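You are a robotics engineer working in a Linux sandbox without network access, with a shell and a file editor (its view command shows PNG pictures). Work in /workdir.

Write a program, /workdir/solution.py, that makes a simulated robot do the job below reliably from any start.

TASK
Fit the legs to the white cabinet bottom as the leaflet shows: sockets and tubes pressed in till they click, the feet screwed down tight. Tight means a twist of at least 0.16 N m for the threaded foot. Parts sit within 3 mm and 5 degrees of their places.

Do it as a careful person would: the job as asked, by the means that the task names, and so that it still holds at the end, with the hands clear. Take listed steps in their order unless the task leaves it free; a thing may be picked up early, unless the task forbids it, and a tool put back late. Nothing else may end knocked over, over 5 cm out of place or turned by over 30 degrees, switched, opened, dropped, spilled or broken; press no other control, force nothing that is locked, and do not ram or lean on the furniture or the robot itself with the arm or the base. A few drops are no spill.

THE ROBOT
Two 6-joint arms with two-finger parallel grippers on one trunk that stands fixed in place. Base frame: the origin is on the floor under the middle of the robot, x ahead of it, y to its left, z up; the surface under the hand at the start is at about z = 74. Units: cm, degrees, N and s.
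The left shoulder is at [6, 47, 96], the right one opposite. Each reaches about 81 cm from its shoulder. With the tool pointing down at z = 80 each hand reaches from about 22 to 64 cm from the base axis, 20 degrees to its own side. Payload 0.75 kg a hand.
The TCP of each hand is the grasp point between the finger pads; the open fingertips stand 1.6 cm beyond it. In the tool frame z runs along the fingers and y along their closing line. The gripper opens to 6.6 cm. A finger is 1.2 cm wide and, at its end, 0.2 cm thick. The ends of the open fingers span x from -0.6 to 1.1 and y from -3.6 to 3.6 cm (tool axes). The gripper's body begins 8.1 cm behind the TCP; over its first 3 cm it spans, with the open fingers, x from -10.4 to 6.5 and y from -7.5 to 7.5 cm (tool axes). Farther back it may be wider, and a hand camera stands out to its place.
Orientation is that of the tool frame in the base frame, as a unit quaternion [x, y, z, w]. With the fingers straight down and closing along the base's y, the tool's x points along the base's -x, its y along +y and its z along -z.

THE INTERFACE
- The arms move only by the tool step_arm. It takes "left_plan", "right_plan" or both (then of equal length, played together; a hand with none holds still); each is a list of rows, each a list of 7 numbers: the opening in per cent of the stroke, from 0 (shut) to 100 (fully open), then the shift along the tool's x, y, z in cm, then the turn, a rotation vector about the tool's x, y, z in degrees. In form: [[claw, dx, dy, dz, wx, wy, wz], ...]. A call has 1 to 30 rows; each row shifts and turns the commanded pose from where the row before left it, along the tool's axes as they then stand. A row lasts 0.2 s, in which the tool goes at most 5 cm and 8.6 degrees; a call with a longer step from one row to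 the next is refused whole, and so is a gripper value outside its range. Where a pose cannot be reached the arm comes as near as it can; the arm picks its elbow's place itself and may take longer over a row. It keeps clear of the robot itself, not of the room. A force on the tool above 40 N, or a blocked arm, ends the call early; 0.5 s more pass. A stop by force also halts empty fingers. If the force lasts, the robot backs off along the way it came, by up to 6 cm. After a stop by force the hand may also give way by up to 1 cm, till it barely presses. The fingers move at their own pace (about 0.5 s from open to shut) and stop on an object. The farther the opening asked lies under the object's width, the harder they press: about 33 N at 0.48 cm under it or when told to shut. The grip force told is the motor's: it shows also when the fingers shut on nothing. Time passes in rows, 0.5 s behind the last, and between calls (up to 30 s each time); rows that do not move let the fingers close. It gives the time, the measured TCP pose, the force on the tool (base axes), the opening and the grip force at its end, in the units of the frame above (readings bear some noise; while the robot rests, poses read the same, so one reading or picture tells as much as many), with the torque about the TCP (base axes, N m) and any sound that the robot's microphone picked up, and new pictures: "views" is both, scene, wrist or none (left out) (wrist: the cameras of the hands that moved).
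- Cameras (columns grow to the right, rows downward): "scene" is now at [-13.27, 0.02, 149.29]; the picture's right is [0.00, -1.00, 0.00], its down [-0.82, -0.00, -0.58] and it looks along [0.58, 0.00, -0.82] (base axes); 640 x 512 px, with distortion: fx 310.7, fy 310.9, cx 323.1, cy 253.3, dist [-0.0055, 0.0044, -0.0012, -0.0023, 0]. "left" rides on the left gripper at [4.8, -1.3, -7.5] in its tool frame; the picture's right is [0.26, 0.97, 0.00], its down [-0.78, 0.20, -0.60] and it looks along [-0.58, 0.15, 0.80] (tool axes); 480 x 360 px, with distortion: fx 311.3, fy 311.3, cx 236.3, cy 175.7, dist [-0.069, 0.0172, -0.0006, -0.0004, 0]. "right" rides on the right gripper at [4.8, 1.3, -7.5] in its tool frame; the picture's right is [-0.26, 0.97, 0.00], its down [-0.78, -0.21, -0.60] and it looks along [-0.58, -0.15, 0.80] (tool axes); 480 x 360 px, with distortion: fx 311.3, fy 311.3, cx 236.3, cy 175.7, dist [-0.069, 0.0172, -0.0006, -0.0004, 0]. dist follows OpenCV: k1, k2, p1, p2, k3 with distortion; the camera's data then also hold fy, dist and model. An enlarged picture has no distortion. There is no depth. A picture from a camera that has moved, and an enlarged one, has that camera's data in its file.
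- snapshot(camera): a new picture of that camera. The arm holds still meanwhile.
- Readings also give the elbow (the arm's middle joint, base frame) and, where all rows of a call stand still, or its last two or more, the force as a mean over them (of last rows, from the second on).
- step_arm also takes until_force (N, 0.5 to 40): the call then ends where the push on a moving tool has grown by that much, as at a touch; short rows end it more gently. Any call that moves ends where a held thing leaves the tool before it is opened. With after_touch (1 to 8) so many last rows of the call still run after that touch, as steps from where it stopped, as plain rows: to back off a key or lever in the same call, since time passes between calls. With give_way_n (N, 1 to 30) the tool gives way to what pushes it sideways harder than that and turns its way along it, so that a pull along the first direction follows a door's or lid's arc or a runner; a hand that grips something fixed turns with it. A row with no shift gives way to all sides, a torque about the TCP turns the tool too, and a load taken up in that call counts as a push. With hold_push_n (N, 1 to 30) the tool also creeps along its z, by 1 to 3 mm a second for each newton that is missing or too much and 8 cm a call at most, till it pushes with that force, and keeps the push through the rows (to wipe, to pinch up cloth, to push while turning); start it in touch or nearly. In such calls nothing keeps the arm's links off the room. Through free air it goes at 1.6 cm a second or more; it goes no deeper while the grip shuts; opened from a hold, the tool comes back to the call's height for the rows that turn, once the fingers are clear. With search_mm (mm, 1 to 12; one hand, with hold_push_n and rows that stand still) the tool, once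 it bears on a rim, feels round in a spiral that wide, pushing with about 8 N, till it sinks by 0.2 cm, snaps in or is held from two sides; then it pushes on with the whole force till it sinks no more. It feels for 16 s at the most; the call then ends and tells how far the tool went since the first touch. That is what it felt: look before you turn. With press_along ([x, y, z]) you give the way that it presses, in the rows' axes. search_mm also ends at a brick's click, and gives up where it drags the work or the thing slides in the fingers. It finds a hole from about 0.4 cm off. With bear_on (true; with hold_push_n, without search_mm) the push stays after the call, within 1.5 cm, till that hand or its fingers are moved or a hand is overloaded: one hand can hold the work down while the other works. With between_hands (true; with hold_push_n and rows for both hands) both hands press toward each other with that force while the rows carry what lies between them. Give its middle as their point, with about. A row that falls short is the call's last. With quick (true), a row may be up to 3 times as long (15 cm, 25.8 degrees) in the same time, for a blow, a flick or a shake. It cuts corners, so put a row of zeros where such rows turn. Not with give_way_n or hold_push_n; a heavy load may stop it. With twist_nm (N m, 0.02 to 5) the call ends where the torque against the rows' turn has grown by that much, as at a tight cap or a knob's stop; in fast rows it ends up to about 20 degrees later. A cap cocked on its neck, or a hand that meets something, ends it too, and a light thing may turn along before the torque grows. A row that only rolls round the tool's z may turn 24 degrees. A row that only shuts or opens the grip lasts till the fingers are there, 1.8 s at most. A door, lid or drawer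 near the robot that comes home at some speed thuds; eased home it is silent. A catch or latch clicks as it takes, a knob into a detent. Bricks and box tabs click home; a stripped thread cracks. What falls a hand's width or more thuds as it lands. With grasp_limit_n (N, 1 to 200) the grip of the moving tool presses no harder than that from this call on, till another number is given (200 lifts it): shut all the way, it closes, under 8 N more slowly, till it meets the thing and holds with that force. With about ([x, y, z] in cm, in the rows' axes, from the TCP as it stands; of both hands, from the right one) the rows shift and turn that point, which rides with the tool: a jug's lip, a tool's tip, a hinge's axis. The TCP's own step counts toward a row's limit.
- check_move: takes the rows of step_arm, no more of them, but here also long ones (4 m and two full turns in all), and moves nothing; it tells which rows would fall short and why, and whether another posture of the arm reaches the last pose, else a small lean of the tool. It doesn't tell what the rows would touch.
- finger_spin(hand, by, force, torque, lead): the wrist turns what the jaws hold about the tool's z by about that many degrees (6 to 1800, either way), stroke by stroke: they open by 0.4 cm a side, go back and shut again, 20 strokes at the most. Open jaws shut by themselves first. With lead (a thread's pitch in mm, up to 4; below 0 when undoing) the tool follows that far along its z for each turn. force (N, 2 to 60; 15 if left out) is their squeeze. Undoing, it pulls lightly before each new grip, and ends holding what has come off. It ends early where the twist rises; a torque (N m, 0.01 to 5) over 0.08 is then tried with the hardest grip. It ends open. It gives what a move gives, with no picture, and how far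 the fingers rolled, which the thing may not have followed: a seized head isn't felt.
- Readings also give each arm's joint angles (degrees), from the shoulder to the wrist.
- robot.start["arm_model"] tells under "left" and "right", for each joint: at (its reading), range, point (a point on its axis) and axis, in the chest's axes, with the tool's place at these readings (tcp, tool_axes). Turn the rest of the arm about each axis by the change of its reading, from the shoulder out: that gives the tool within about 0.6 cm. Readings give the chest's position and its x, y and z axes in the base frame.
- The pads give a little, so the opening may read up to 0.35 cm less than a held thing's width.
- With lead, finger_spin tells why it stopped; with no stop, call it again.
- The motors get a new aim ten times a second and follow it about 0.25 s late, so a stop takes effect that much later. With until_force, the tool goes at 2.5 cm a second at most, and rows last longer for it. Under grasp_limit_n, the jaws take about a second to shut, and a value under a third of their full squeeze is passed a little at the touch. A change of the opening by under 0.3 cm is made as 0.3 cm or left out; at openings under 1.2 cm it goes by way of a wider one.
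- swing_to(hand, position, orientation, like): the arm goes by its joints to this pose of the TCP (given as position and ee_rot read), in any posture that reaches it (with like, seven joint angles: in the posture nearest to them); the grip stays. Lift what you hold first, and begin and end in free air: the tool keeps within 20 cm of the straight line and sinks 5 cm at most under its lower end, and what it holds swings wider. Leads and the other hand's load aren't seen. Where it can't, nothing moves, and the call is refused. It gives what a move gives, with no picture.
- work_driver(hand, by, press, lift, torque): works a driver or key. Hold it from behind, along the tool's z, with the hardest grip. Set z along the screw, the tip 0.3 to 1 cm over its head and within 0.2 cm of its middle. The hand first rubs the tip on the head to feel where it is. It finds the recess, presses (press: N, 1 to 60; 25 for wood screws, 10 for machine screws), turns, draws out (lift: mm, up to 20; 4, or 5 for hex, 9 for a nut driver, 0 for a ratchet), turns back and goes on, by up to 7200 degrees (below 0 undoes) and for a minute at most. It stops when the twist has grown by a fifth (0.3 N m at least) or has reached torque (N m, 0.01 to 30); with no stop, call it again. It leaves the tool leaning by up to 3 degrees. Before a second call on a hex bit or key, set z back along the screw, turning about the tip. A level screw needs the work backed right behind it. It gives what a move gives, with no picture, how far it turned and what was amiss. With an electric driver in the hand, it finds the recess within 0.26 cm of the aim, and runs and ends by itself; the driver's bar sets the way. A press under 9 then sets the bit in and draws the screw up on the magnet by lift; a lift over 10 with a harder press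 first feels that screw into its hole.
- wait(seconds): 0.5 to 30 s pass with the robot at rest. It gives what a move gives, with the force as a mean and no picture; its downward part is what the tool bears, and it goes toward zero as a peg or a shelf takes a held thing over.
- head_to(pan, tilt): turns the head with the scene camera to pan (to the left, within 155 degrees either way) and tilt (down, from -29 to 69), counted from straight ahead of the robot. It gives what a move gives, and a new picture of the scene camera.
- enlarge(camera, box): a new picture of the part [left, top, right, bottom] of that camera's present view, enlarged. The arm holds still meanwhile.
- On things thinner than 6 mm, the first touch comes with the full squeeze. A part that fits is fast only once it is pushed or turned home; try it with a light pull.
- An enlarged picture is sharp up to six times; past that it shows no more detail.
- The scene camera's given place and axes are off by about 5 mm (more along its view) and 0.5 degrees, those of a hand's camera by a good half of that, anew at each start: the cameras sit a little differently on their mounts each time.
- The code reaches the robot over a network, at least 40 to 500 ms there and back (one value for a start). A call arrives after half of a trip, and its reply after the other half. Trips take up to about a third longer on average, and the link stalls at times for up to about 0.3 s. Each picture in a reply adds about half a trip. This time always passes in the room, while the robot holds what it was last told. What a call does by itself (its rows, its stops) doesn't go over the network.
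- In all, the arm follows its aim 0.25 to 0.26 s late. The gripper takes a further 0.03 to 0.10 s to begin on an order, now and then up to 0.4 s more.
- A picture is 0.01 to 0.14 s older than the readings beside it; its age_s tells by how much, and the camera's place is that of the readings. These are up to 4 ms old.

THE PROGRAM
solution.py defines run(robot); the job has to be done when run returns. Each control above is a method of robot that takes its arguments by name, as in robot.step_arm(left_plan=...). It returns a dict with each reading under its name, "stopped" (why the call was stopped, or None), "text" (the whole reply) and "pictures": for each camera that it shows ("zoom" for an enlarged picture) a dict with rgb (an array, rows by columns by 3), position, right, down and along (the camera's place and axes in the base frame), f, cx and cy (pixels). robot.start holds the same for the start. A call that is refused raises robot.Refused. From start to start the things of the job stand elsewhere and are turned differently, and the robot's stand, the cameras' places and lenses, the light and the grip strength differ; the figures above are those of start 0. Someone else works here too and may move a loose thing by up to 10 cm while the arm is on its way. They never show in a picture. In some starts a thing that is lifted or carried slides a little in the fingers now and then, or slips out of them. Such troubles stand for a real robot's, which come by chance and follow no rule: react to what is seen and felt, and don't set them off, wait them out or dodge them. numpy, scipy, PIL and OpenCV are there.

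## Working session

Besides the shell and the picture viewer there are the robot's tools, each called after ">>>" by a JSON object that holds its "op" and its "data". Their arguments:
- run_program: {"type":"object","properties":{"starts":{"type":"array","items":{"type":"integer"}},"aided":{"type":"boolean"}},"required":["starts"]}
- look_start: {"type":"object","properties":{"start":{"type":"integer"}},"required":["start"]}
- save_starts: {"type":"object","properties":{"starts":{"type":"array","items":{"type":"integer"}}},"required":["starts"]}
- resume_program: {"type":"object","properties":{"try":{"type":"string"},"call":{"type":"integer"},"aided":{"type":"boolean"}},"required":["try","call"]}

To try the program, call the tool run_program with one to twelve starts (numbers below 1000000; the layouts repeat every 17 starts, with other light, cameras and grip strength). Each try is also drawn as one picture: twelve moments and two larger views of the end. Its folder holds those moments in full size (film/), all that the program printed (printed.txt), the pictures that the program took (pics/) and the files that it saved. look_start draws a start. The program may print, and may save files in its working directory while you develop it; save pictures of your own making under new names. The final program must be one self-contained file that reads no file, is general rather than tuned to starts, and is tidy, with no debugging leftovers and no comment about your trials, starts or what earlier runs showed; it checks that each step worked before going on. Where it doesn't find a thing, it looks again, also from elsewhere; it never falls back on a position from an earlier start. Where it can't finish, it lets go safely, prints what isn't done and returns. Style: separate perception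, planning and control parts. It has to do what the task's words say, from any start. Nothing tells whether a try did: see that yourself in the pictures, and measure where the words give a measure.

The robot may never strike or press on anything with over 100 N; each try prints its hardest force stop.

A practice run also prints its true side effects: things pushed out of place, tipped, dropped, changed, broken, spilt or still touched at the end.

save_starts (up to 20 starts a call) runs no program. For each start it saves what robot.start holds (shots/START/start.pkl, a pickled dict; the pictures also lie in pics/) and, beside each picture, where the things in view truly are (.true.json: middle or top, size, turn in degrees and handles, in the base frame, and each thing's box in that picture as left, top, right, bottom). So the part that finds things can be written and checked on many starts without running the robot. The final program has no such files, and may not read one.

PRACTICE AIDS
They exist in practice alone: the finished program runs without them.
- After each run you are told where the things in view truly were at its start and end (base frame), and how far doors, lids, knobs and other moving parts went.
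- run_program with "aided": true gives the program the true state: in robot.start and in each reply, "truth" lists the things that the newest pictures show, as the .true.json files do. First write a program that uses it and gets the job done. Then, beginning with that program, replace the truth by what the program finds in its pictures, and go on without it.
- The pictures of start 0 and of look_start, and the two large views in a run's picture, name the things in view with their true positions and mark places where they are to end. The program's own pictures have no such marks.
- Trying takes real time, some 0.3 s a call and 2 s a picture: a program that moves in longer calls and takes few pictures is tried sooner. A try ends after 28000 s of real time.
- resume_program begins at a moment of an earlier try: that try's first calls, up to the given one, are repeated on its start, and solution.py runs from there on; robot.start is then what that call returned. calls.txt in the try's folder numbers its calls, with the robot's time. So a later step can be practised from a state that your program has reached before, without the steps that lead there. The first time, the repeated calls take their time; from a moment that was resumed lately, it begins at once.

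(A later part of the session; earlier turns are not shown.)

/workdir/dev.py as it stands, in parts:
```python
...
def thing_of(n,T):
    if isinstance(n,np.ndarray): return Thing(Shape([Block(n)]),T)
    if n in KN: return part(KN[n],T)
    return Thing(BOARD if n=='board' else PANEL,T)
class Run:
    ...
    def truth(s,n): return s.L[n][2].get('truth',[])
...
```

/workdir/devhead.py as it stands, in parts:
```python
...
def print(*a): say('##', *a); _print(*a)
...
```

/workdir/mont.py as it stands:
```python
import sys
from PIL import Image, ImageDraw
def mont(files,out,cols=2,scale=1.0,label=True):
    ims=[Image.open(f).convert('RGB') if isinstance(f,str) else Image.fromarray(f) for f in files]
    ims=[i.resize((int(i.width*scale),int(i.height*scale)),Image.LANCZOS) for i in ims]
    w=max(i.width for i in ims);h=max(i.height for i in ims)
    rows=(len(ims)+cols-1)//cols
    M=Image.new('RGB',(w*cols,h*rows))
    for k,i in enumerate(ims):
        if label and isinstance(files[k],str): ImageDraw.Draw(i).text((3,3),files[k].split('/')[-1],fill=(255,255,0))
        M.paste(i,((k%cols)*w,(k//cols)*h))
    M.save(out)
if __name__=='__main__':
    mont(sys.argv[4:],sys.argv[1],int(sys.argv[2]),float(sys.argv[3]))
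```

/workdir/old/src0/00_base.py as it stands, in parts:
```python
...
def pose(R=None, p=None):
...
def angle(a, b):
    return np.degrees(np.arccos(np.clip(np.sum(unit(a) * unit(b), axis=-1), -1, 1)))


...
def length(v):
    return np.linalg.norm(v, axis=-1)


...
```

View /workdir/v/a.png

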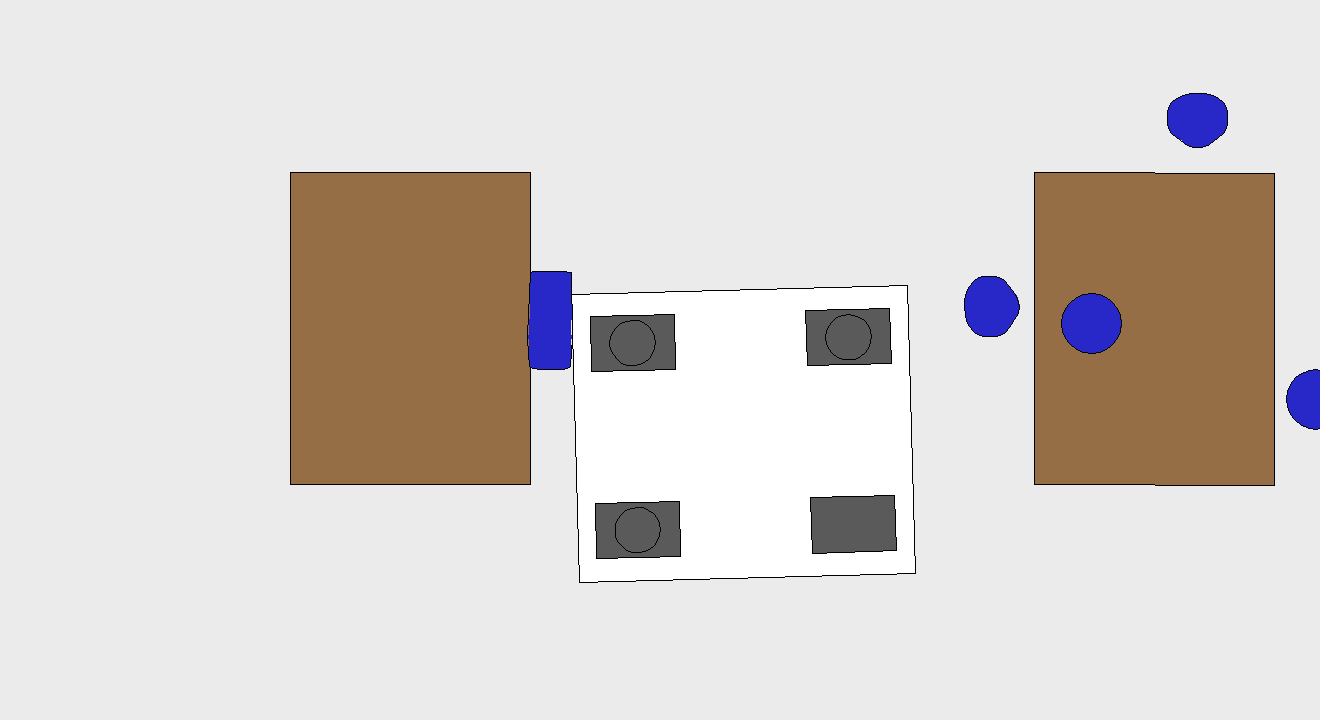

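```bash
cd /workdir; sed -n 305,335p runs/025_start24/dev.txt | cut -c1-150; echo; sed -n 415,445p runs/025_start32/dev.txt | cut -c1-150; echo; sed -n 176,222p runs/025_start24/dev.txt | cut -c1-150
```

```text
 514   1088    probe [0.08 0.05 1.75] F [-0.9 -0.7  6.2]
 515   1090    in [0.06 0.03 0.15] F [1.3 2.1 3.2]
 516   1091    panel 0.76 moved [ 0.02  0.01 -0.02  0.   -0.01 -0.07]
 517   1092    press 6 [ 0.16 -0.16  7.68] F [-2.3 -1.8  8.2]
 518   1093    ! snap None
 518   1093    press 12 [ 0.13 -0.19  7.58] F [ 0.9  3.9 15. ]
 519   1094 ## tube 4 is fast
 523   1100    panel 0.75 moved [-0.01 -0.   -0.02  0.02  0.01  0.2 ]
 523   1100    height 0.63 miss [ 0.02  0.01 -0.04] tilt 0.4 upright True
 528   1105    slab 1.85 moved [ 0.01  0.03 -0.02 -0.08  0.05  0.02]
 528   1105 foot at [ 36.59 -35.67  76.7 ] tilt 0 to (9.0, -7.8) by right cost 4.8
 531   1123    part 0.60 at [ 36.6  -35.92  76.9 ] tilt 14 off [ 0.01 -0.24  0.2 ]
 531   1123    pick cost 7.1 lean 6 roll [0. 0. 0.] opening 6.6
 533   1129    part 0.46 at [ 36.73 -35.54  78.17] tilt 161 off [0.13 0.37 1.27]
 533   1129    pick cost inf lean 161 roll [0. 0. 0.] opening 6.6
 533   1129 ## no grasp was found for the foot
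 538   1136    slab 1.85 moved [-0. -0.  0.  0.  0. -0.]
 538   1136 foot at [ 36.59 -35.67  76.7 ] tilt 0 to (9.0, -7.8) by right cost 4.9
 540   1154    part 0.62 at [ 36.64 -35.65  76.74] tilt 0 off [0.05 0.02 0.04]
 540   1154    pick cost 4.6 lean 20 roll [0. 0. 0.] opening 6.6
 542   1158    at grasp [ 0.2   0.01  0.13  0.17 -0.46 -0.16] F [1.5 1.4 3.7]
 545   1162    held 0.62 gap 4.82 moved [ 0.11 -0.04  0.14 -0.49  0.62 -0.44]
 548   1170    held 0.55 gap 4.82 moved [ 0.16  0.01 -0.13 -1.81  2.73 -1.57]
 548   1170    panel 0.71 moved [-0.03 -0.02  0.06 -0.11 -0.26  0.05]
 548   1170    place (9.0, -7.8) cost 1.3
 550   1173    held 0.61 gap 4.82 moved [-0.06  0.04  0.04  0.34  1.58  0.22]
 550   1173    panel 0.74 moved [ 0.04  0.02 -0.01  0.04  0.02  0.01]
 551   1176      down [-0.01  0.06  2.15] bias [ 0.01 -0.04  0.04]
 552   1177      down [ 0.1  -0.1   1.62] bias [-0.05  0.02  0.16]
 552   1177    near [ 0.1  -0.1   1.62]
 553   1178    probe [ 0.03 -0.08  1.3 ] F [12.7 19.  -1.6]

 606    978    held 0.60 gap 4.83 moved [-0.04 -0.01 -0.   -0.79 -1.45 -0.69]
 608    981    put [ 0.21  0.04  0.31  0.28 -0.14 -0.35] F [-3.9 -2.6 10.9]
 617    991    slab 1.69 moved [ 0.03  0.03  0.06 -0.12  0.16 -0.04]
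 617    991 foot at [ 44.16 -12.16  77.31] tilt 0 to (9.0, -7.8) by right cost 2.1
 619   1005    part 0.63 at [ 43.92 -12.17  77.63] tilt 14 off [-0.24 -0.01  0.32]
 619   1005    pick cost 2.5 lean 7 roll [0. 0. 0.] opening 6.6
 621   1010    at grasp [-0.08  0.03  0.03  0.13 -0.02  0.13] F [-9.2 -7.8  2.3]
 624   1014    held 0.61 gap 4.9 moved [ 0.13  0.04  0.4  -0.2   6.99 -0.16]
 627   1018    held 0.66 gap 4.86 moved [ 0.07 -0.01 -0.08 -3.2   8.1  -0.68]
 627   1018    panel 0.70 moved [-0.03 -0.05 -0.04 -0.02 -0.09  0.02]
 627   1018 ## the foot cannot be put in as it is held
 630   1023    held 0.61 gap 4.86 moved [-0.02  0.01 -0.   -0.74 -1.13 -0.14]
 632   1026    put [ 0.14  0.03  0.04  0.18 -0.08 -0.2 ] F [1.8 1.4 8.5]
 641   1038    slab 1.70 moved [ 0.03  0.05  0.05  0.02  0.09 -0.02]
 641   1038 foot at [40.2  -3.88 77.32] tilt 1 to (9.0, -7.8) by right cost 3.4
 643   1050    part 0.65 at [39.9  -4.   77.61] tilt 21 off [-0.3  -0.12  0.29]
 643   1050    pick cost 3.7 lean 20 roll [0. 0. 0.] opening 6.6
 647   1057    part 0.65 at [40.19 -3.95 77.36] tilt 0 off [ 0.29  0.06 -0.26]
 647   1057    pick cost 4.6 lean 20 roll [0. 0. 0.] opening 6.6
 651   1063    part 0.66 at [39.96 -3.99 77.53] tilt 16 off [-0.23 -0.05  0.18]
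 651   1063    pick cost 4.0 lean 18 roll [0. 0. 0.] opening 6.6
 655   1070    part 0.66 at [40.14 -3.93 77.39] tilt 0 off [ 0.18  0.06 -0.15]
 655   1070    pick cost 4.2 lean 20 roll [0. 0. 0.] opening 6.6
 659   1076    part 0.66 at [39.94 -3.97 77.55] tilt 16 off [-0.2  -0.03  0.16]
 659   1076    pick cost 4.0 lean 20 roll [0. 0. 0.] opening 6.6
 659   1076 ## no grasp was found for the foot
 664   1084    slab 1.70 moved [ 0.  0.  0.  0.  0. -0.]
 667   1097    panel 0.73 moved [ 0.02 -0.04  0.   -0.11 -0.08 -0.01]
 667   1097    height 0.69 miss [-0.06 -0.   -0.07] tilt 0.9 upright True
 669   1100    at grasp [ 0.01  0.14  0.12  0.01 -0.16 -0.26] F [2.8 1.6 4.6]
 670   1101    goal [-1.   7.5  0.  -0.  -0.  -8. ]

 276    559    ! snap None
 276    559    press 12 [-0.08  0.02  7.5 ] F [-4.5 -3.  12.2]
 277    560 ## tube 1 is fast
 281    566    panel 0.76 moved [-0.   -0.    0.02 -0.29  0.1  -0.18]
 281    566    height 0.68 miss [-0.06  0.05 -0.02] tilt 1.0 upright True
 286    572    slab 1.72 moved [ 0.01 -0.04 -0.05  0.38 -0.04  0.26]
 286    572 tube at [ 49.4  -28.35  75.89] tilt 93 to (9.0, 7.8) by right cost 36.1
 289    598    part 0.67 at [ 49.48 -28.35  75.92] tilt 93 off [ 0.08 -0.    0.03]
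 289    598    pick cost 35.8 lean 19 roll [-0.  0.  0.] opening 4.2
 292    604    at grasp [ 0.18  0.12  0.52  0.5  -1.27 -0.  ] F [13.3  5.8 14. ]
 294    607 ## the right hand did not get hold of the tube
 299    614    slab 1.72 moved [-0.01  0.01  0.    0.    0.    0.06]
 299    614 tube at [ 49.4  -28.34  75.9 ] tilt 93 to (9.0, 7.8) by right cost 35.1
 301    639    part 0.68 at [ 49.34 -28.43  75.53] tilt 90 off [-0.06 -0.09 -0.37]
 301    639    pick cost 39.6 lean 21 roll [-0.07  0.5   0.  ] opening 4.2
 306    646    straddle [ 0.14  0.    0.21  0.03 -0.31 -0.17]
 307    648    rolled [-0.01  0.77  0.19  0.27 -0.38 -0.32] wanted [-0.07  0.5   0.  ]
 312    654    part 0.60 at [ 49.45 -27.75  75.98] tilt 92 off [0.18 0.19 0.45]
 312    654    pick cost 31.8 lean 35 roll [ 0. -0. -0.] opening 4.2
 315    661    at grasp [ 0.46  0.76  1.44  1.64 -2.53  0.22] F [-1.4  3.9 19.8]
 317    664 ## the right hand did not get hold of the tube
 322    672    slab 1.74 moved [ 0.13 -0.03  0.    0.    0.    0.54]
 322    672 tube at [ 49.4  -27.75  75.9 ] tilt 93 to (9.0, 7.8) by right cost 27.5
 324    695    part 0.70 at [ 49.47 -27.82  75.82] tilt 92 off [ 0.06 -0.07 -0.08]
 324    695    pick cost 31.0 lean 35 roll [ 0.02 -0.25 -0.  ] opening 4.2
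 329    703    straddle [ 0.06 -0.    0.07  0.13 -0.05 -0.16]
 330    704    rolled [ 0.14 -0.48 -0.02 -0.18 -0.04  0.34] wanted [ 0.02 -0.25 -0.  ]
 335    711    part 0.70 at [ 49.5  -28.25  75.85] tilt 92 off [ 0.02 -0.18  0.03]
 335    711    pick cost 28.6 lean 35 roll [-0.  0.  0.] opening 4.2
 338    716    at grasp [ 0.29  0.35  0.82  1.04 -1.44  0.09] F [ 2.5  4.3 14.9]
 340    720 ## the right hand did not get hold of the tube
 345    724    slab 1.75 moved [0.11 0.03 0.   0.   0.   0.67]
 348    748    panel 0.78 moved [-0.02  0.02 -0.01 -0.07 -0.   -0.02]
 348    748    height 0.72 miss [-0.   -0.    0.02] tilt 0.1 upright True
 350    751    at grasp [ 0.03  0.22  0.01 -0.11 -0.21 -0.27] F [0.8 1.4 3.9]
 351    752    goal [-2.   7.5  0.   0.   0.   0. ]
 352    755    slide [ 0.76 -0.58 -0.32 -0.69 -0.17 -1.02] F [ -6.6 -21.3   0.4]
 354    758    panel 0.77 moved [ 0.   -0.29  0.07  0.01 -0.09 -3.06]
 362    770    slab 1.85 moved [-0.   -0.01 -0.07  0.06  0.08  0.07]
 362    770 tube at [54.09 16.8  78.9 ] tilt 0 to (-9.0, -7.8) by left cost 9.7
 364    793    part 0.66 at [54.06 16.78 78.84] tilt 0 off [-0.03 -0.02 -0.06]
 364    793    pick cost 9.7 lean 45 roll [0. 0. 0.] opening 5.2
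 366    796    at grasp [-0.1   0.    0.   -0.29  0.16 -0.1 ] F [-8.9  8.3  3.2]
 369    800    held 0.60 gap 3.28 moved [ 0.06 -0.07 -0.01  0.31  0.1   0.8 ]
 373    807    held 0.61 gap 3.28 moved [-0.   -0.04 -0.01  0.13 -0.01  0.32]
 373    807    panel 0.70 moved [-0.   -0.02  0.01  0.01 -0.05  0.07]
 373    807    place (-9.0, -7.8) cost 7.4
```

```bash
cd /workdir; sed -n 322,372p runs/025_start32/dev.txt | cut -c1-130; echo; sed -n 596,628p runs/025_start32/dev.txt | cut -c1-170
```

```text
 523    881    held 0.60 gap 4.86 moved [ 0.04 -0.03  0.    0.34  6.89  0.75]
 523    881    panel 0.76 moved [ 0.01 -0.01  0.01  0.    0.01  0.02]
 524    884      down [-0.    0.03  1.97] bias [ 0.   -0.02  0.1 ]
 525    885      down [-0.05 -0.02  1.63] bias [ 0.04 -0.    0.15]
 525    885    near [-0.05 -0.02  1.63]
 526    886    probe [0.03 0.02 1.41] F [3.1 3.7 5.5]
 528    888    held 0.59 gap 4.83 moved [ 0.08  0.   -0.    0.54  0.22  0.47]
 528    888    panel 0.76 moved [-0.05  0.08 -0.03  0.02 -0.01  0.12]
 529    890      down [0.11 0.11 2.34] bias [-0.03 -0.07 -0.15]
 530    891      down [-0.11  0.03  1.75] bias [ 0.03 -0.09 -0.05]
 531    892      down [ 0.03 -0.07  1.7 ] bias [ 0.01 -0.05 -0.09]
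 532    893      down [ 0.05 -0.1   1.59] bias [-0.02  0.01 -0.11]
 532    893    near [ 0.05 -0.1   1.59]
 533    894    probe [0.1  0.02 1.44] F [ 5.8  3.1 15.7]
 535    896    held 0.61 gap 4.83 moved [ 0.06 -0.   -0.03  1.31  0.43  1.1 ]
 535    896    panel 0.76 moved [-0.01 -0.06 -0.01 -0.02 -0.03 -0.01]
 536    898      down [-0.03  0.02  1.87] bias [-0.01  0.    0.08]
 537    899      down [0.   0.03 1.63] bias [-0.01 -0.01  0.1 ]
 537    899    near [0.15 0.03 1.63]
 538    900    probe [0.18 0.19 1.54] F [ -8.1 -13.2  18.2]
 540    902    held 0.59 gap 4.83 moved [-0.03 -0.   -0.03  0.05  0.37  0.06]
 540    902    panel 0.75 moved [ 0.05  0.06  0.02  0.01 -0.01 -0.08]
 541    904      down [ 0.06 -0.03  1.9 ] bias [-0.05  0.01  0.07]
 542    904      down [ 0.02 -0.01  1.75] bias [-0.06  0.01  0.03]
 543    905      down [0.01 0.03 1.55] bias [-0.07 -0.    0.05]
 543    905    near [-0.06  0.16  1.55]
 544    906    probe [-0.01  0.27  1.58] F [-11.5 -12.6   3.8]
 546    908    held 0.59 gap 4.83 moved [ 0.   -0.    0.    0.12 -0.22  0.08]
 546    908    panel 0.76 moved [ 0.03  0.03 -0.    0.01 -0.02  0.02]
 547    910      down [-0.1   0.01  2.14] bias [-0.01 -0.01 -0.04]
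 548    911      down [-0.04  0.03  2.06] bias [ 0.01 -0.03 -0.19]
 549    912      down [-0.03  0.02  1.56] bias [ 0.03 -0.04 -0.07]
 549    912    near [-0.11 -0.11  1.56]
 550    913    probe [0.17 0.07 1.54] F [1.7 3.7 7.1]
 552    915    held 0.59 gap 4.83 moved [-0.   -0.    0.    0.11 -0.06  0.08]
 552    915    panel 0.75 moved [-0.03 -0.02 -0.01  0.01 -0.01  0.02]
 553    918      down [ 0.12 -0.1   1.74] bias [-0.04  0.02  0.15]
 554    918      down [-0.09  0.1   1.61] bias [ 0.01 -0.04  0.16]
 554    918    near [-0.09  0.1   1.61]
 555    919    probe [0.1  0.21 1.57] F [16.1 15.2  1.5]
 557    921    held 0.60 gap 4.83 moved [ 0.    0.   -0.   -0.05  0.1  -0.03]
 557    921    panel 0.75 moved [-0.01  0.01  0.    0.01  0.01 -0.01]
 558    923      down [ 0.02 -0.09  1.57] bias [0.   0.01 0.15]
 558    923    near [0.1  0.04 1.57]
 559    924    probe [0.15 0.25 1.53] F [12.1 10.9  5.9]
 561    926    held 0.59 gap 4.83 moved [ 0.    0.   -0.    0.02  0.02  0.01]
 561    926    panel 0.77 moved [ 0.04  0.01 -0.01  0.01 -0.01 -0.02]
 562    928      down [0.11 0.07 1.97] bias [-0.06 -0.03  0.02]
 563    929      down [0.04 0.01 1.91] bias [-0.09 -0.03 -0.05]
 564    929      down [0.03 0.02 1.92] bias [-0.11 -0.04 -0.2 ]
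 565    930      down [-0.    0.04  1.95] bias [-0.1  -0.07 -0.35]

 902   1610    turn 20 miss [-0.04  0.05 -0.17  0.01 -0.08  0.09] torque [-0.1  -0.13  0.01] F [ 5.9 -7.6 -6.5]
 903   1614    turn 40 miss [-0.1   0.1  -0.21  0.09  0.19  0.09] torque [ 0.17 -0.17  0.07] F [ 2.8 -6.9 -3.5]
 904   1615    turn 60 miss [-0.11  0.11 -0.19  0.11  0.2   0.01] torque [-0.24 -0.19  0.1 ] F [ -4.3   6.5 -11.3]
 904   1615    stroke 305 total 610
 908   1626    panel 0.80 moved [-0.07  0.04  0.01  0.01  0.01 -0.07]
 908   1626    height 0.69 miss [0.02 0.01 0.54] tilt 0.4 upright True
 911   1635    turn 0 miss [-0.1  -0.   -0.36  0.38  0.35  0.43] torque [0.11 0.09 0.01] F [-4.3  6.6 -3.4]
 912   1639    turn 20 miss [-0.1   0.04 -0.34  0.17  0.04  0.08] torque [-0.17 -0.23  0.05] F [ 4.5 -6.2 -7.3]
 913   1643    turn 40 miss [-0.16  0.09 -0.31  0.2   0.28  0.25] torque [0.4  0.15 0.01] F [  7.2 -11.7  -1.7]
 914   1644    turn 60 miss [-0.11  0.15 -0.3   0.34  0.13  0.3 ] torque [0.08 0.19 0.11] F [ 0.3 -3.9 -8.2]
 914   1644    stroke 305 total 915
 918   1655    panel 0.83 moved [-0.06  0.08  0.02  0.    0.01 -0.07]
 918   1655    height 0.70 miss [ 0.03 -0.    0.19] tilt 0.4 upright True
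 921   1664    turn 0 miss [-0.15  0.04 -0.38  0.52  0.54  0.25] torque [-0.15 -0.33  0.03] F [-9.2 12.3 -2.3]
 922   1671    turn 20 miss [-0.04  0.05 -0.34  0.19  0.07  1.57] torque [0.22 0.15 0.34] F [  7.8 -12.5  -1.6]
 922   1671    stroke 200 total 1115
 925   1679    panel 0.67 moved [ 0.03  0.03  0.    0.    0.02 -0.15]
 925   1679    height 0.58 miss [ 0.15 -0.04  0.14] tilt 1.4 upright False
 926   1680    part 0.70 at [32.69  4.9  84.27] tilt 0 off [-0.01  0.33 -1.52]
 927   1683 ## the foot is not in its place
 932   1689    slab 1.81 moved [-0.04  0.2   0.05 -0.17 -0.12 -0.51]
 934   1698    panel 0.67 moved [-0.06  0.3  -0.06 -0.05  0.04 -0.76]
 934   1698    height 0.64 miss [-0.21  0.   -0.04] tilt 1.8 upright True
 937   1705    ! None stopped in row 3 (left hand): the torque grew by the amount asked; the commanded pose is now the measured one
 937   1705    turn 0 miss [ 0.06  0.48 -0.11  0.26 -0.33 89.65] torque [ 0.05  0.12 -0.19] F [ 1.8 -2.3  0.9]
 937   1705    stroke 10 total 40
 941   1709    panel 0.65 moved [-0.02  0.    0.03  0.02  0.01  0.03]
 941   1709    height 0.69 miss [-0.24  0.02 -0.04] tilt 0.9 upright True
 944   1713    tighten gone 0.25 torque [0.07 0.74 0.4 ] F [ 4.6 -7.   9.4] moved [-0.02 -0.01  0.01]
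 948   1718 ## foot 3 is fast
 953   1724    slab 1.82 moved [ 0.13 -0.15  0.03  0.03 -0.05  0.77]
 956   1734    panel 0.74 moved [-0.   -0.02 -0.02 -0.11 -0.04  0.01]
 956   1734    height 0.70 miss [-0.06 -0.   -0.07] tilt 0.9 upright True
```

```bash
cd /workdir; sed -n 308,323p runs/025_start32/dev.txt | cut -c1-130; sed -n 405,416p runs/025_start32/dev.txt | cut -c1-130; cat > e3.py <<'EOF'
from dev import *
# foot looks: view angle to the foot's axis against errors
for d in sorted(glob.glob('runs/02[2-5]_*')):
    R=Run(d)
    for t in R.T:
        if t['label'] in('part','held') and t['kind']=='foot':
            seen=thing_of(*t['things'][0]); tr=[x for x in R.truth(t['n']) if x['name']=='threaded foot']
            if not tr: continue
            tr=min(tr,key=lambda x:length(seen.middle-x['centre']))
            view=angle(t['camera'][:3,3]-seen.middle,seen.pose[:3,2])
            print(d[5:],t['n'],t['label'],f"view {view:.0f} vert {angle(t['camera'][:3,3]-seen.middle,UP):.0f} tilt {seen.tilt:.1f} true {tr['tilt']} err {seen.tilt-tr['tilt']:.1f}",seen.middle-tr['centre'])
EOF
python3 e3.py > o1.txt; wc -l o1.txt; awk '{e=$13<0?-$13:$13; if (e>3.5) print}' o1.txt | cut -c1-120 | head -70
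```

```text
 499    841    ! snap None
 499    841    press 21 [0.07 0.33 7.3 ] F [ 7.6  4.1 26.8]
 500    842 ## tube 4 is fast
 504    847    panel 0.74 moved [-0.04  0.03 -0.06  0.08 -0.09 -0.03]
 504    847    height 0.69 miss [-0.04  0.03 -0.08] tilt 0.7 upright True
 509    852    slab 1.75 moved [-0.01  0.01  0.01  0.13  0.    0.02]
 509    852 foot at [ 51.12 -29.65  75.84] tilt 23 to (9.0, -7.8) by right cost 1.9
 512    864    part 0.61 at [ 51.17 -29.59  75.99] tilt 20 off [0.05 0.06 0.15]
 512    864    pick cost 2.1 lean 1 roll [0. 0. 0.] opening 6.6
 514    868    at grasp [ 0.   -0.08  0.07 -0.01  0.27  0.01] F [ 0.7 -0.2  3. ]
 517    872    held 0.65 gap 4.86 moved [-0.03 -0.03  0.13  1.89 -2.95  1.84]
 521    878    held 0.56 gap 4.86 moved [ 0.08  0.04 -0.1   1.76 -2.51  1.97]
 521    878    panel 0.73 moved [-0.03 -0.07 -0.01  0.04 -0.08  0.  ]
 521    878    place (9.0, -7.8) cost 2.7
 523    881    held 0.60 gap 4.86 moved [ 0.04 -0.03  0.    0.34  6.89  0.75]
 523    881    panel 0.76 moved [ 0.01 -0.01  0.01  0.    0.01  0.02]
 594    964      down [-0.07  0.1   1.7 ] bias [ 0.08 -0.07  0.02]
 595    965      down [0.05 0.04 1.69] bias [ 0.05 -0.1  -0.03]
 596    966      down [0.08 0.   1.7 ] bias [ 0.   -0.1  -0.12]
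 597    966      down [0.11 0.   1.71] bias [-0.06 -0.1  -0.21]
 598    967      down [ 0.11 -0.03  1.73] bias [-0.13 -0.08 -0.28]
 599    968      down [ 0.1  -0.04  1.73] bias [-0.18 -0.05 -0.35]
 600    969      down [ 0.08 -0.03  1.73] bias [-0.23 -0.03 -0.42]
 600    969    near [ 0.08 -0.33  1.73]
 601    971    probe [ 0.15 -0.08  1.61] F [ 6.5  5.  15.1]
 602    972 ## the foot did not go in
 606    978    held 0.60 gap 4.83 moved [-0.04 -0.01 -0.   -0.79 -1.45 -0.69]
 608    981    put [ 0.21  0.04  0.31  0.28 -0.14 -0.35] F [-3.9 -2.6 10.9]
431 o1.txt
022_start17 551 held view 15 vert 17 tilt 4.6 true 0 err 4.6 [0.58 0.03 0.03]
022_start17 627 part view 11 vert 14 tilt 6.0 true 173 err -167.0 [ 0.46  0.22 -1.34]
022_start17 632 held view 16 vert 21 tilt 7.9 true 173 err -165.1 [ 0.5   0.22 -1.6 ]
022_start17 635 held view 16 vert 16 tilt 1.3 true 178 err -176.7 [ 0.28  0.13 -1.52]
022_start17 637 held view 16 vert 16 tilt 1.2 true 180 err -178.8 [ 0.33  0.15 -1.52]
022_start17 783 part view 11 vert 11 tilt 21.9 true 0 err 21.9 [0.   0.05 0.03]
022_start17 789 held view 31 vert 32 tilt 4.3 true 0 err 4.3 [ 0.32  0.16 -0.02]
022_start18 562 part view 10 vert 6 tilt 15.6 true 0 err 15.6 [-0.13 -0.1   0.36]
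022_start18 568 held view 10 vert 20 tilt 11.4 true 1 err 10.4 [-0.04 -0.15 -0.04]
022_start18 573 held view 12 vert 10 tilt 3.2 true 12 err -8.8 [ 0.11 -0.08 -0.15]
022_start18 575 held view 15 vert 11 tilt 3.8 true 9 err -5.2 [ 0.18 -0.13 -0.  ]
022_start18 633 part view 13 vert 16 tilt 6.0 true 0 err 6.0 [ 0.03 -0.14  0.25]
022_start18 635 part view 14 vert 22 tilt 8.2 true 0 err 8.2 [ 0.1  -0.08  0.2 ]
022_start18 637 part view 12 vert 24 tilt 12.5 true 0 err 12.5 [ 0.12 -0.19  0.07]
022_start18 802 held view 17 vert 24 tilt 6.2 true 0 err 6.2 [ 0.16 -0.09  0.01]
022_start18 805 held view 17 vert 17 tilt 0.2 true 7 err -6.8 [ 0.15 -0.07 -0.06]
022_start18 807 held view 19 vert 17 tilt 1.6 true 7 err -5.4 [ 0.14 -0.07 -0.06]
022_start18 815 held view 20 vert 19 tilt 1.4 true 5 err -3.6 [ 0.08 -0.1   0.06]
022_start19 420 part view 12 vert 19 tilt 7.8 true 0 err 7.8 [ 0.01 -0.    0.08]
022_start19 527 part view 23 vert 28 tilt 6.2 true 0 err 6.2 [ 0.06  0.23 -0.1 ]
022_start19 597 part view 14 vert 18 tilt 4.0 true 0 err 4.0 [-0.05  0.06  0.3 ]
022_start19 733 held view 13 vert 18 tilt 5.3 true 0 err 5.3 [-0.12  0.03 -0.  ]
022_start19 736 held view 13 vert 13 tilt 0.4 true 6 err -5.6 [-0.07  0.04  0.05]
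022_start19 738 held view 13 vert 13 tilt 0.7 true 6 err -5.3 [-0.14  0.06  0.01]
022_start20 438 held view 15 vert 41 tilt 27.2 true 21 err 6.2 [0.35 0.44 0.04]
022_start20 442 held view 15 vert 15 tilt 0.9 true 6 err -5.1 [ 0.15  0.46 -0.05]
022_start20 444 held view 15 vert 15 tilt 0.5 true 6 err -5.5 [ 0.19  0.53 -0.02]
022_start20 450 held view 15 vert 15 tilt 0.9 true 5 err -4.1 [0.23 0.42 0.04]
022_start20 515 part view 17 vert 28 tilt 43.5 true 51 err -7.5 [ 0.3   0.39 -0.03]
022_start20 520 held view 16 vert 29 tilt 44.5 true 51 err -6.5 [ 0.3   0.43 -0.05]
022_start20 523 held view 17 vert 16 tilt 2.3 true 6 err -3.7 [0.25 0.49 0.06]
022_start20 527 held view 16 vert 36 tilt 50.9 true 56 err -5.1 [0.16 0.47 0.  ]
022_start20 615 part view 16 vert 20 tilt 5.0 true 0 err 5.0 [0.21 0.53 0.19]
022_start20 702 part view 12 vert 31 tilt 41.3 true 52 err -10.7 [ 0.2   0.47 -0.04]
022_start20 707 held view 7 vert 46 tilt 45.1 true 52 err -6.9 [ 0.18  0.46 -0.01]
023_start27 681 held view 22 vert 26 tilt 4.4 true 0 err 4.4 [0.54 0.52 0.06]
023_start27 684 held view 22 vert 22 tilt 0.9 true 5 err -4.1 [ 0.3   0.47 -0.  ]
023_start27 779 held view 21 vert 27 tilt 6.3 true 1 err 5.3 [ 0.33  0.54 -0.05]
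023_start27 781 held view 21 vert 21 tilt 0.4 true 6 err -5.6 [ 0.3   0.51 -0.07]
023_start31 508 held view 10 vert 12 tilt 6.1 true 0 err 6.1 [ 0.15 -0.18  0.15]
023_start32 491 held view 15 vert 10 tilt 7.1 true 1 err 6.1 [-0.17 -0.55  0.28]
023_start32 687 part view 15 vert 15 tilt 0.5 true 5 err -4.5 [-0.21 -0.57  0.02]
023_start32 706 held view 15 vert 21 tilt 34.3 true 48 err -13.7 [-0.28 -0.55 -0.21]
023_start32 712 held view 22 vert 42 tilt 64.0 true 0 err 64.0 [ 0.45 -0.46  0.32]
023_start32 734 part view 43 vert 13 tilt 51.0 true 0 err 51.0 [-2.21  7.96 -0.2 ]
023_start32 741 part view 93 vert 20 tilt 82.7 true 51 err 31.7 [ 4.86  9.71 -0.07]
024_start21 533 held view 10 vert 49 tilt 46.3 true 50 err -3.7 [-0.44 -0.05 -0.06]
024_start21 536 held view 13 vert 10 tilt 3.5 true 12 err -8.5 [-0.19 -0.08 -0.13]
024_start21 538 held view 15 vert 13 tilt 2.0 true 9 err -7.0 [-0.21 -0.07 -0.08]
024_start21 803 held view 16 vert 16 tilt 0.6 true 5 err -4.4 [-0.17 -0.04  0.16]
024_start21 809 held view 16 vert 17 tilt 1.1 true 5 err -3.9 [-0.27 -0.05  0.14]
024_start22 456 part view 9 vert 11 tilt 19.9 true 0 err 19.9 [-0.99 -1.1   0.23]
024_start22 461 held view 14 vert 30 tilt 15.6 true 1 err 14.6 [-0.95 -1.05 -0.24]
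024_start22 621 held view 14 vert 19 tilt 6.2 true 0 err 6.2 [-0.85 -1.04  0.09]
024_start22 625 held view 13 vert 14 tilt 1.3 true 6 err -4.7 [-0.26 -0.9   0.07]
024_start22 838 held view 14 vert 15 tilt 0.8 true 5 err -4.2 [-0.2  -0.81  0.02]
024_start22 844 held view 15 vert 14 tilt 0.8 true 5 err -4.2 [-0.14 -0.8   0.02]
024_start22 850 held view 15 vert 14 tilt 0.8 true 5 err -4.2 [-0.15 -0.87  0.09]
024_start22 935 held view 22 vert 27 tilt 5.0 true 1 err 4.0 [-0.57 -0.94 -0.06]
024_start25 452 held view 15 vert 21 tilt 5.9 true 0 err 5.9 [ 0.54  0.02 -0.01]
024_start25 455 held view 15 vert 14 tilt 1.0 true 6 err -5.0 [0.46 0.1  0.04]
024_start25 457 held view 15 vert 15 tilt 0.7 true 5 err -4.3 [0.47 0.15 0.03]
024_start25 463 held view 15 vert 15 tilt 0.4 true 6 err -5.6 [ 0.44  0.13 -0.01]
024_start25 475 held view 14 vert 14 tilt 0.6 true 6 err -5.4 [0.48 0.09 0.05]
024_start25 481 held view 14 vert 13 tilt 0.6 true 6 err -5.4 [0.43 0.13 0.05]
024_start25 487 held view 14 vert 14 tilt 0.6 true 5 err -4.4 [ 0.47  0.1  -0.01]
024_start25 635 held view 21 vert 27 tilt 5.6 true 0 err 5.6 [ 0.58  0.09 -0.  ]
024_start25 638 held view 20 vert 21 tilt 1.6 true 6 err -4.4 [ 0.42  0.16 -0.05]
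024_start28 470 part view 84 vert 30 tilt 113.3 true 0 err 113.3 [-9.91 -4.32 -0.61]
024_start28 487 held view 15 vert 19 tilt 5.1 true 0 err 5.1 [-0.16 -0.15  0.06]
```

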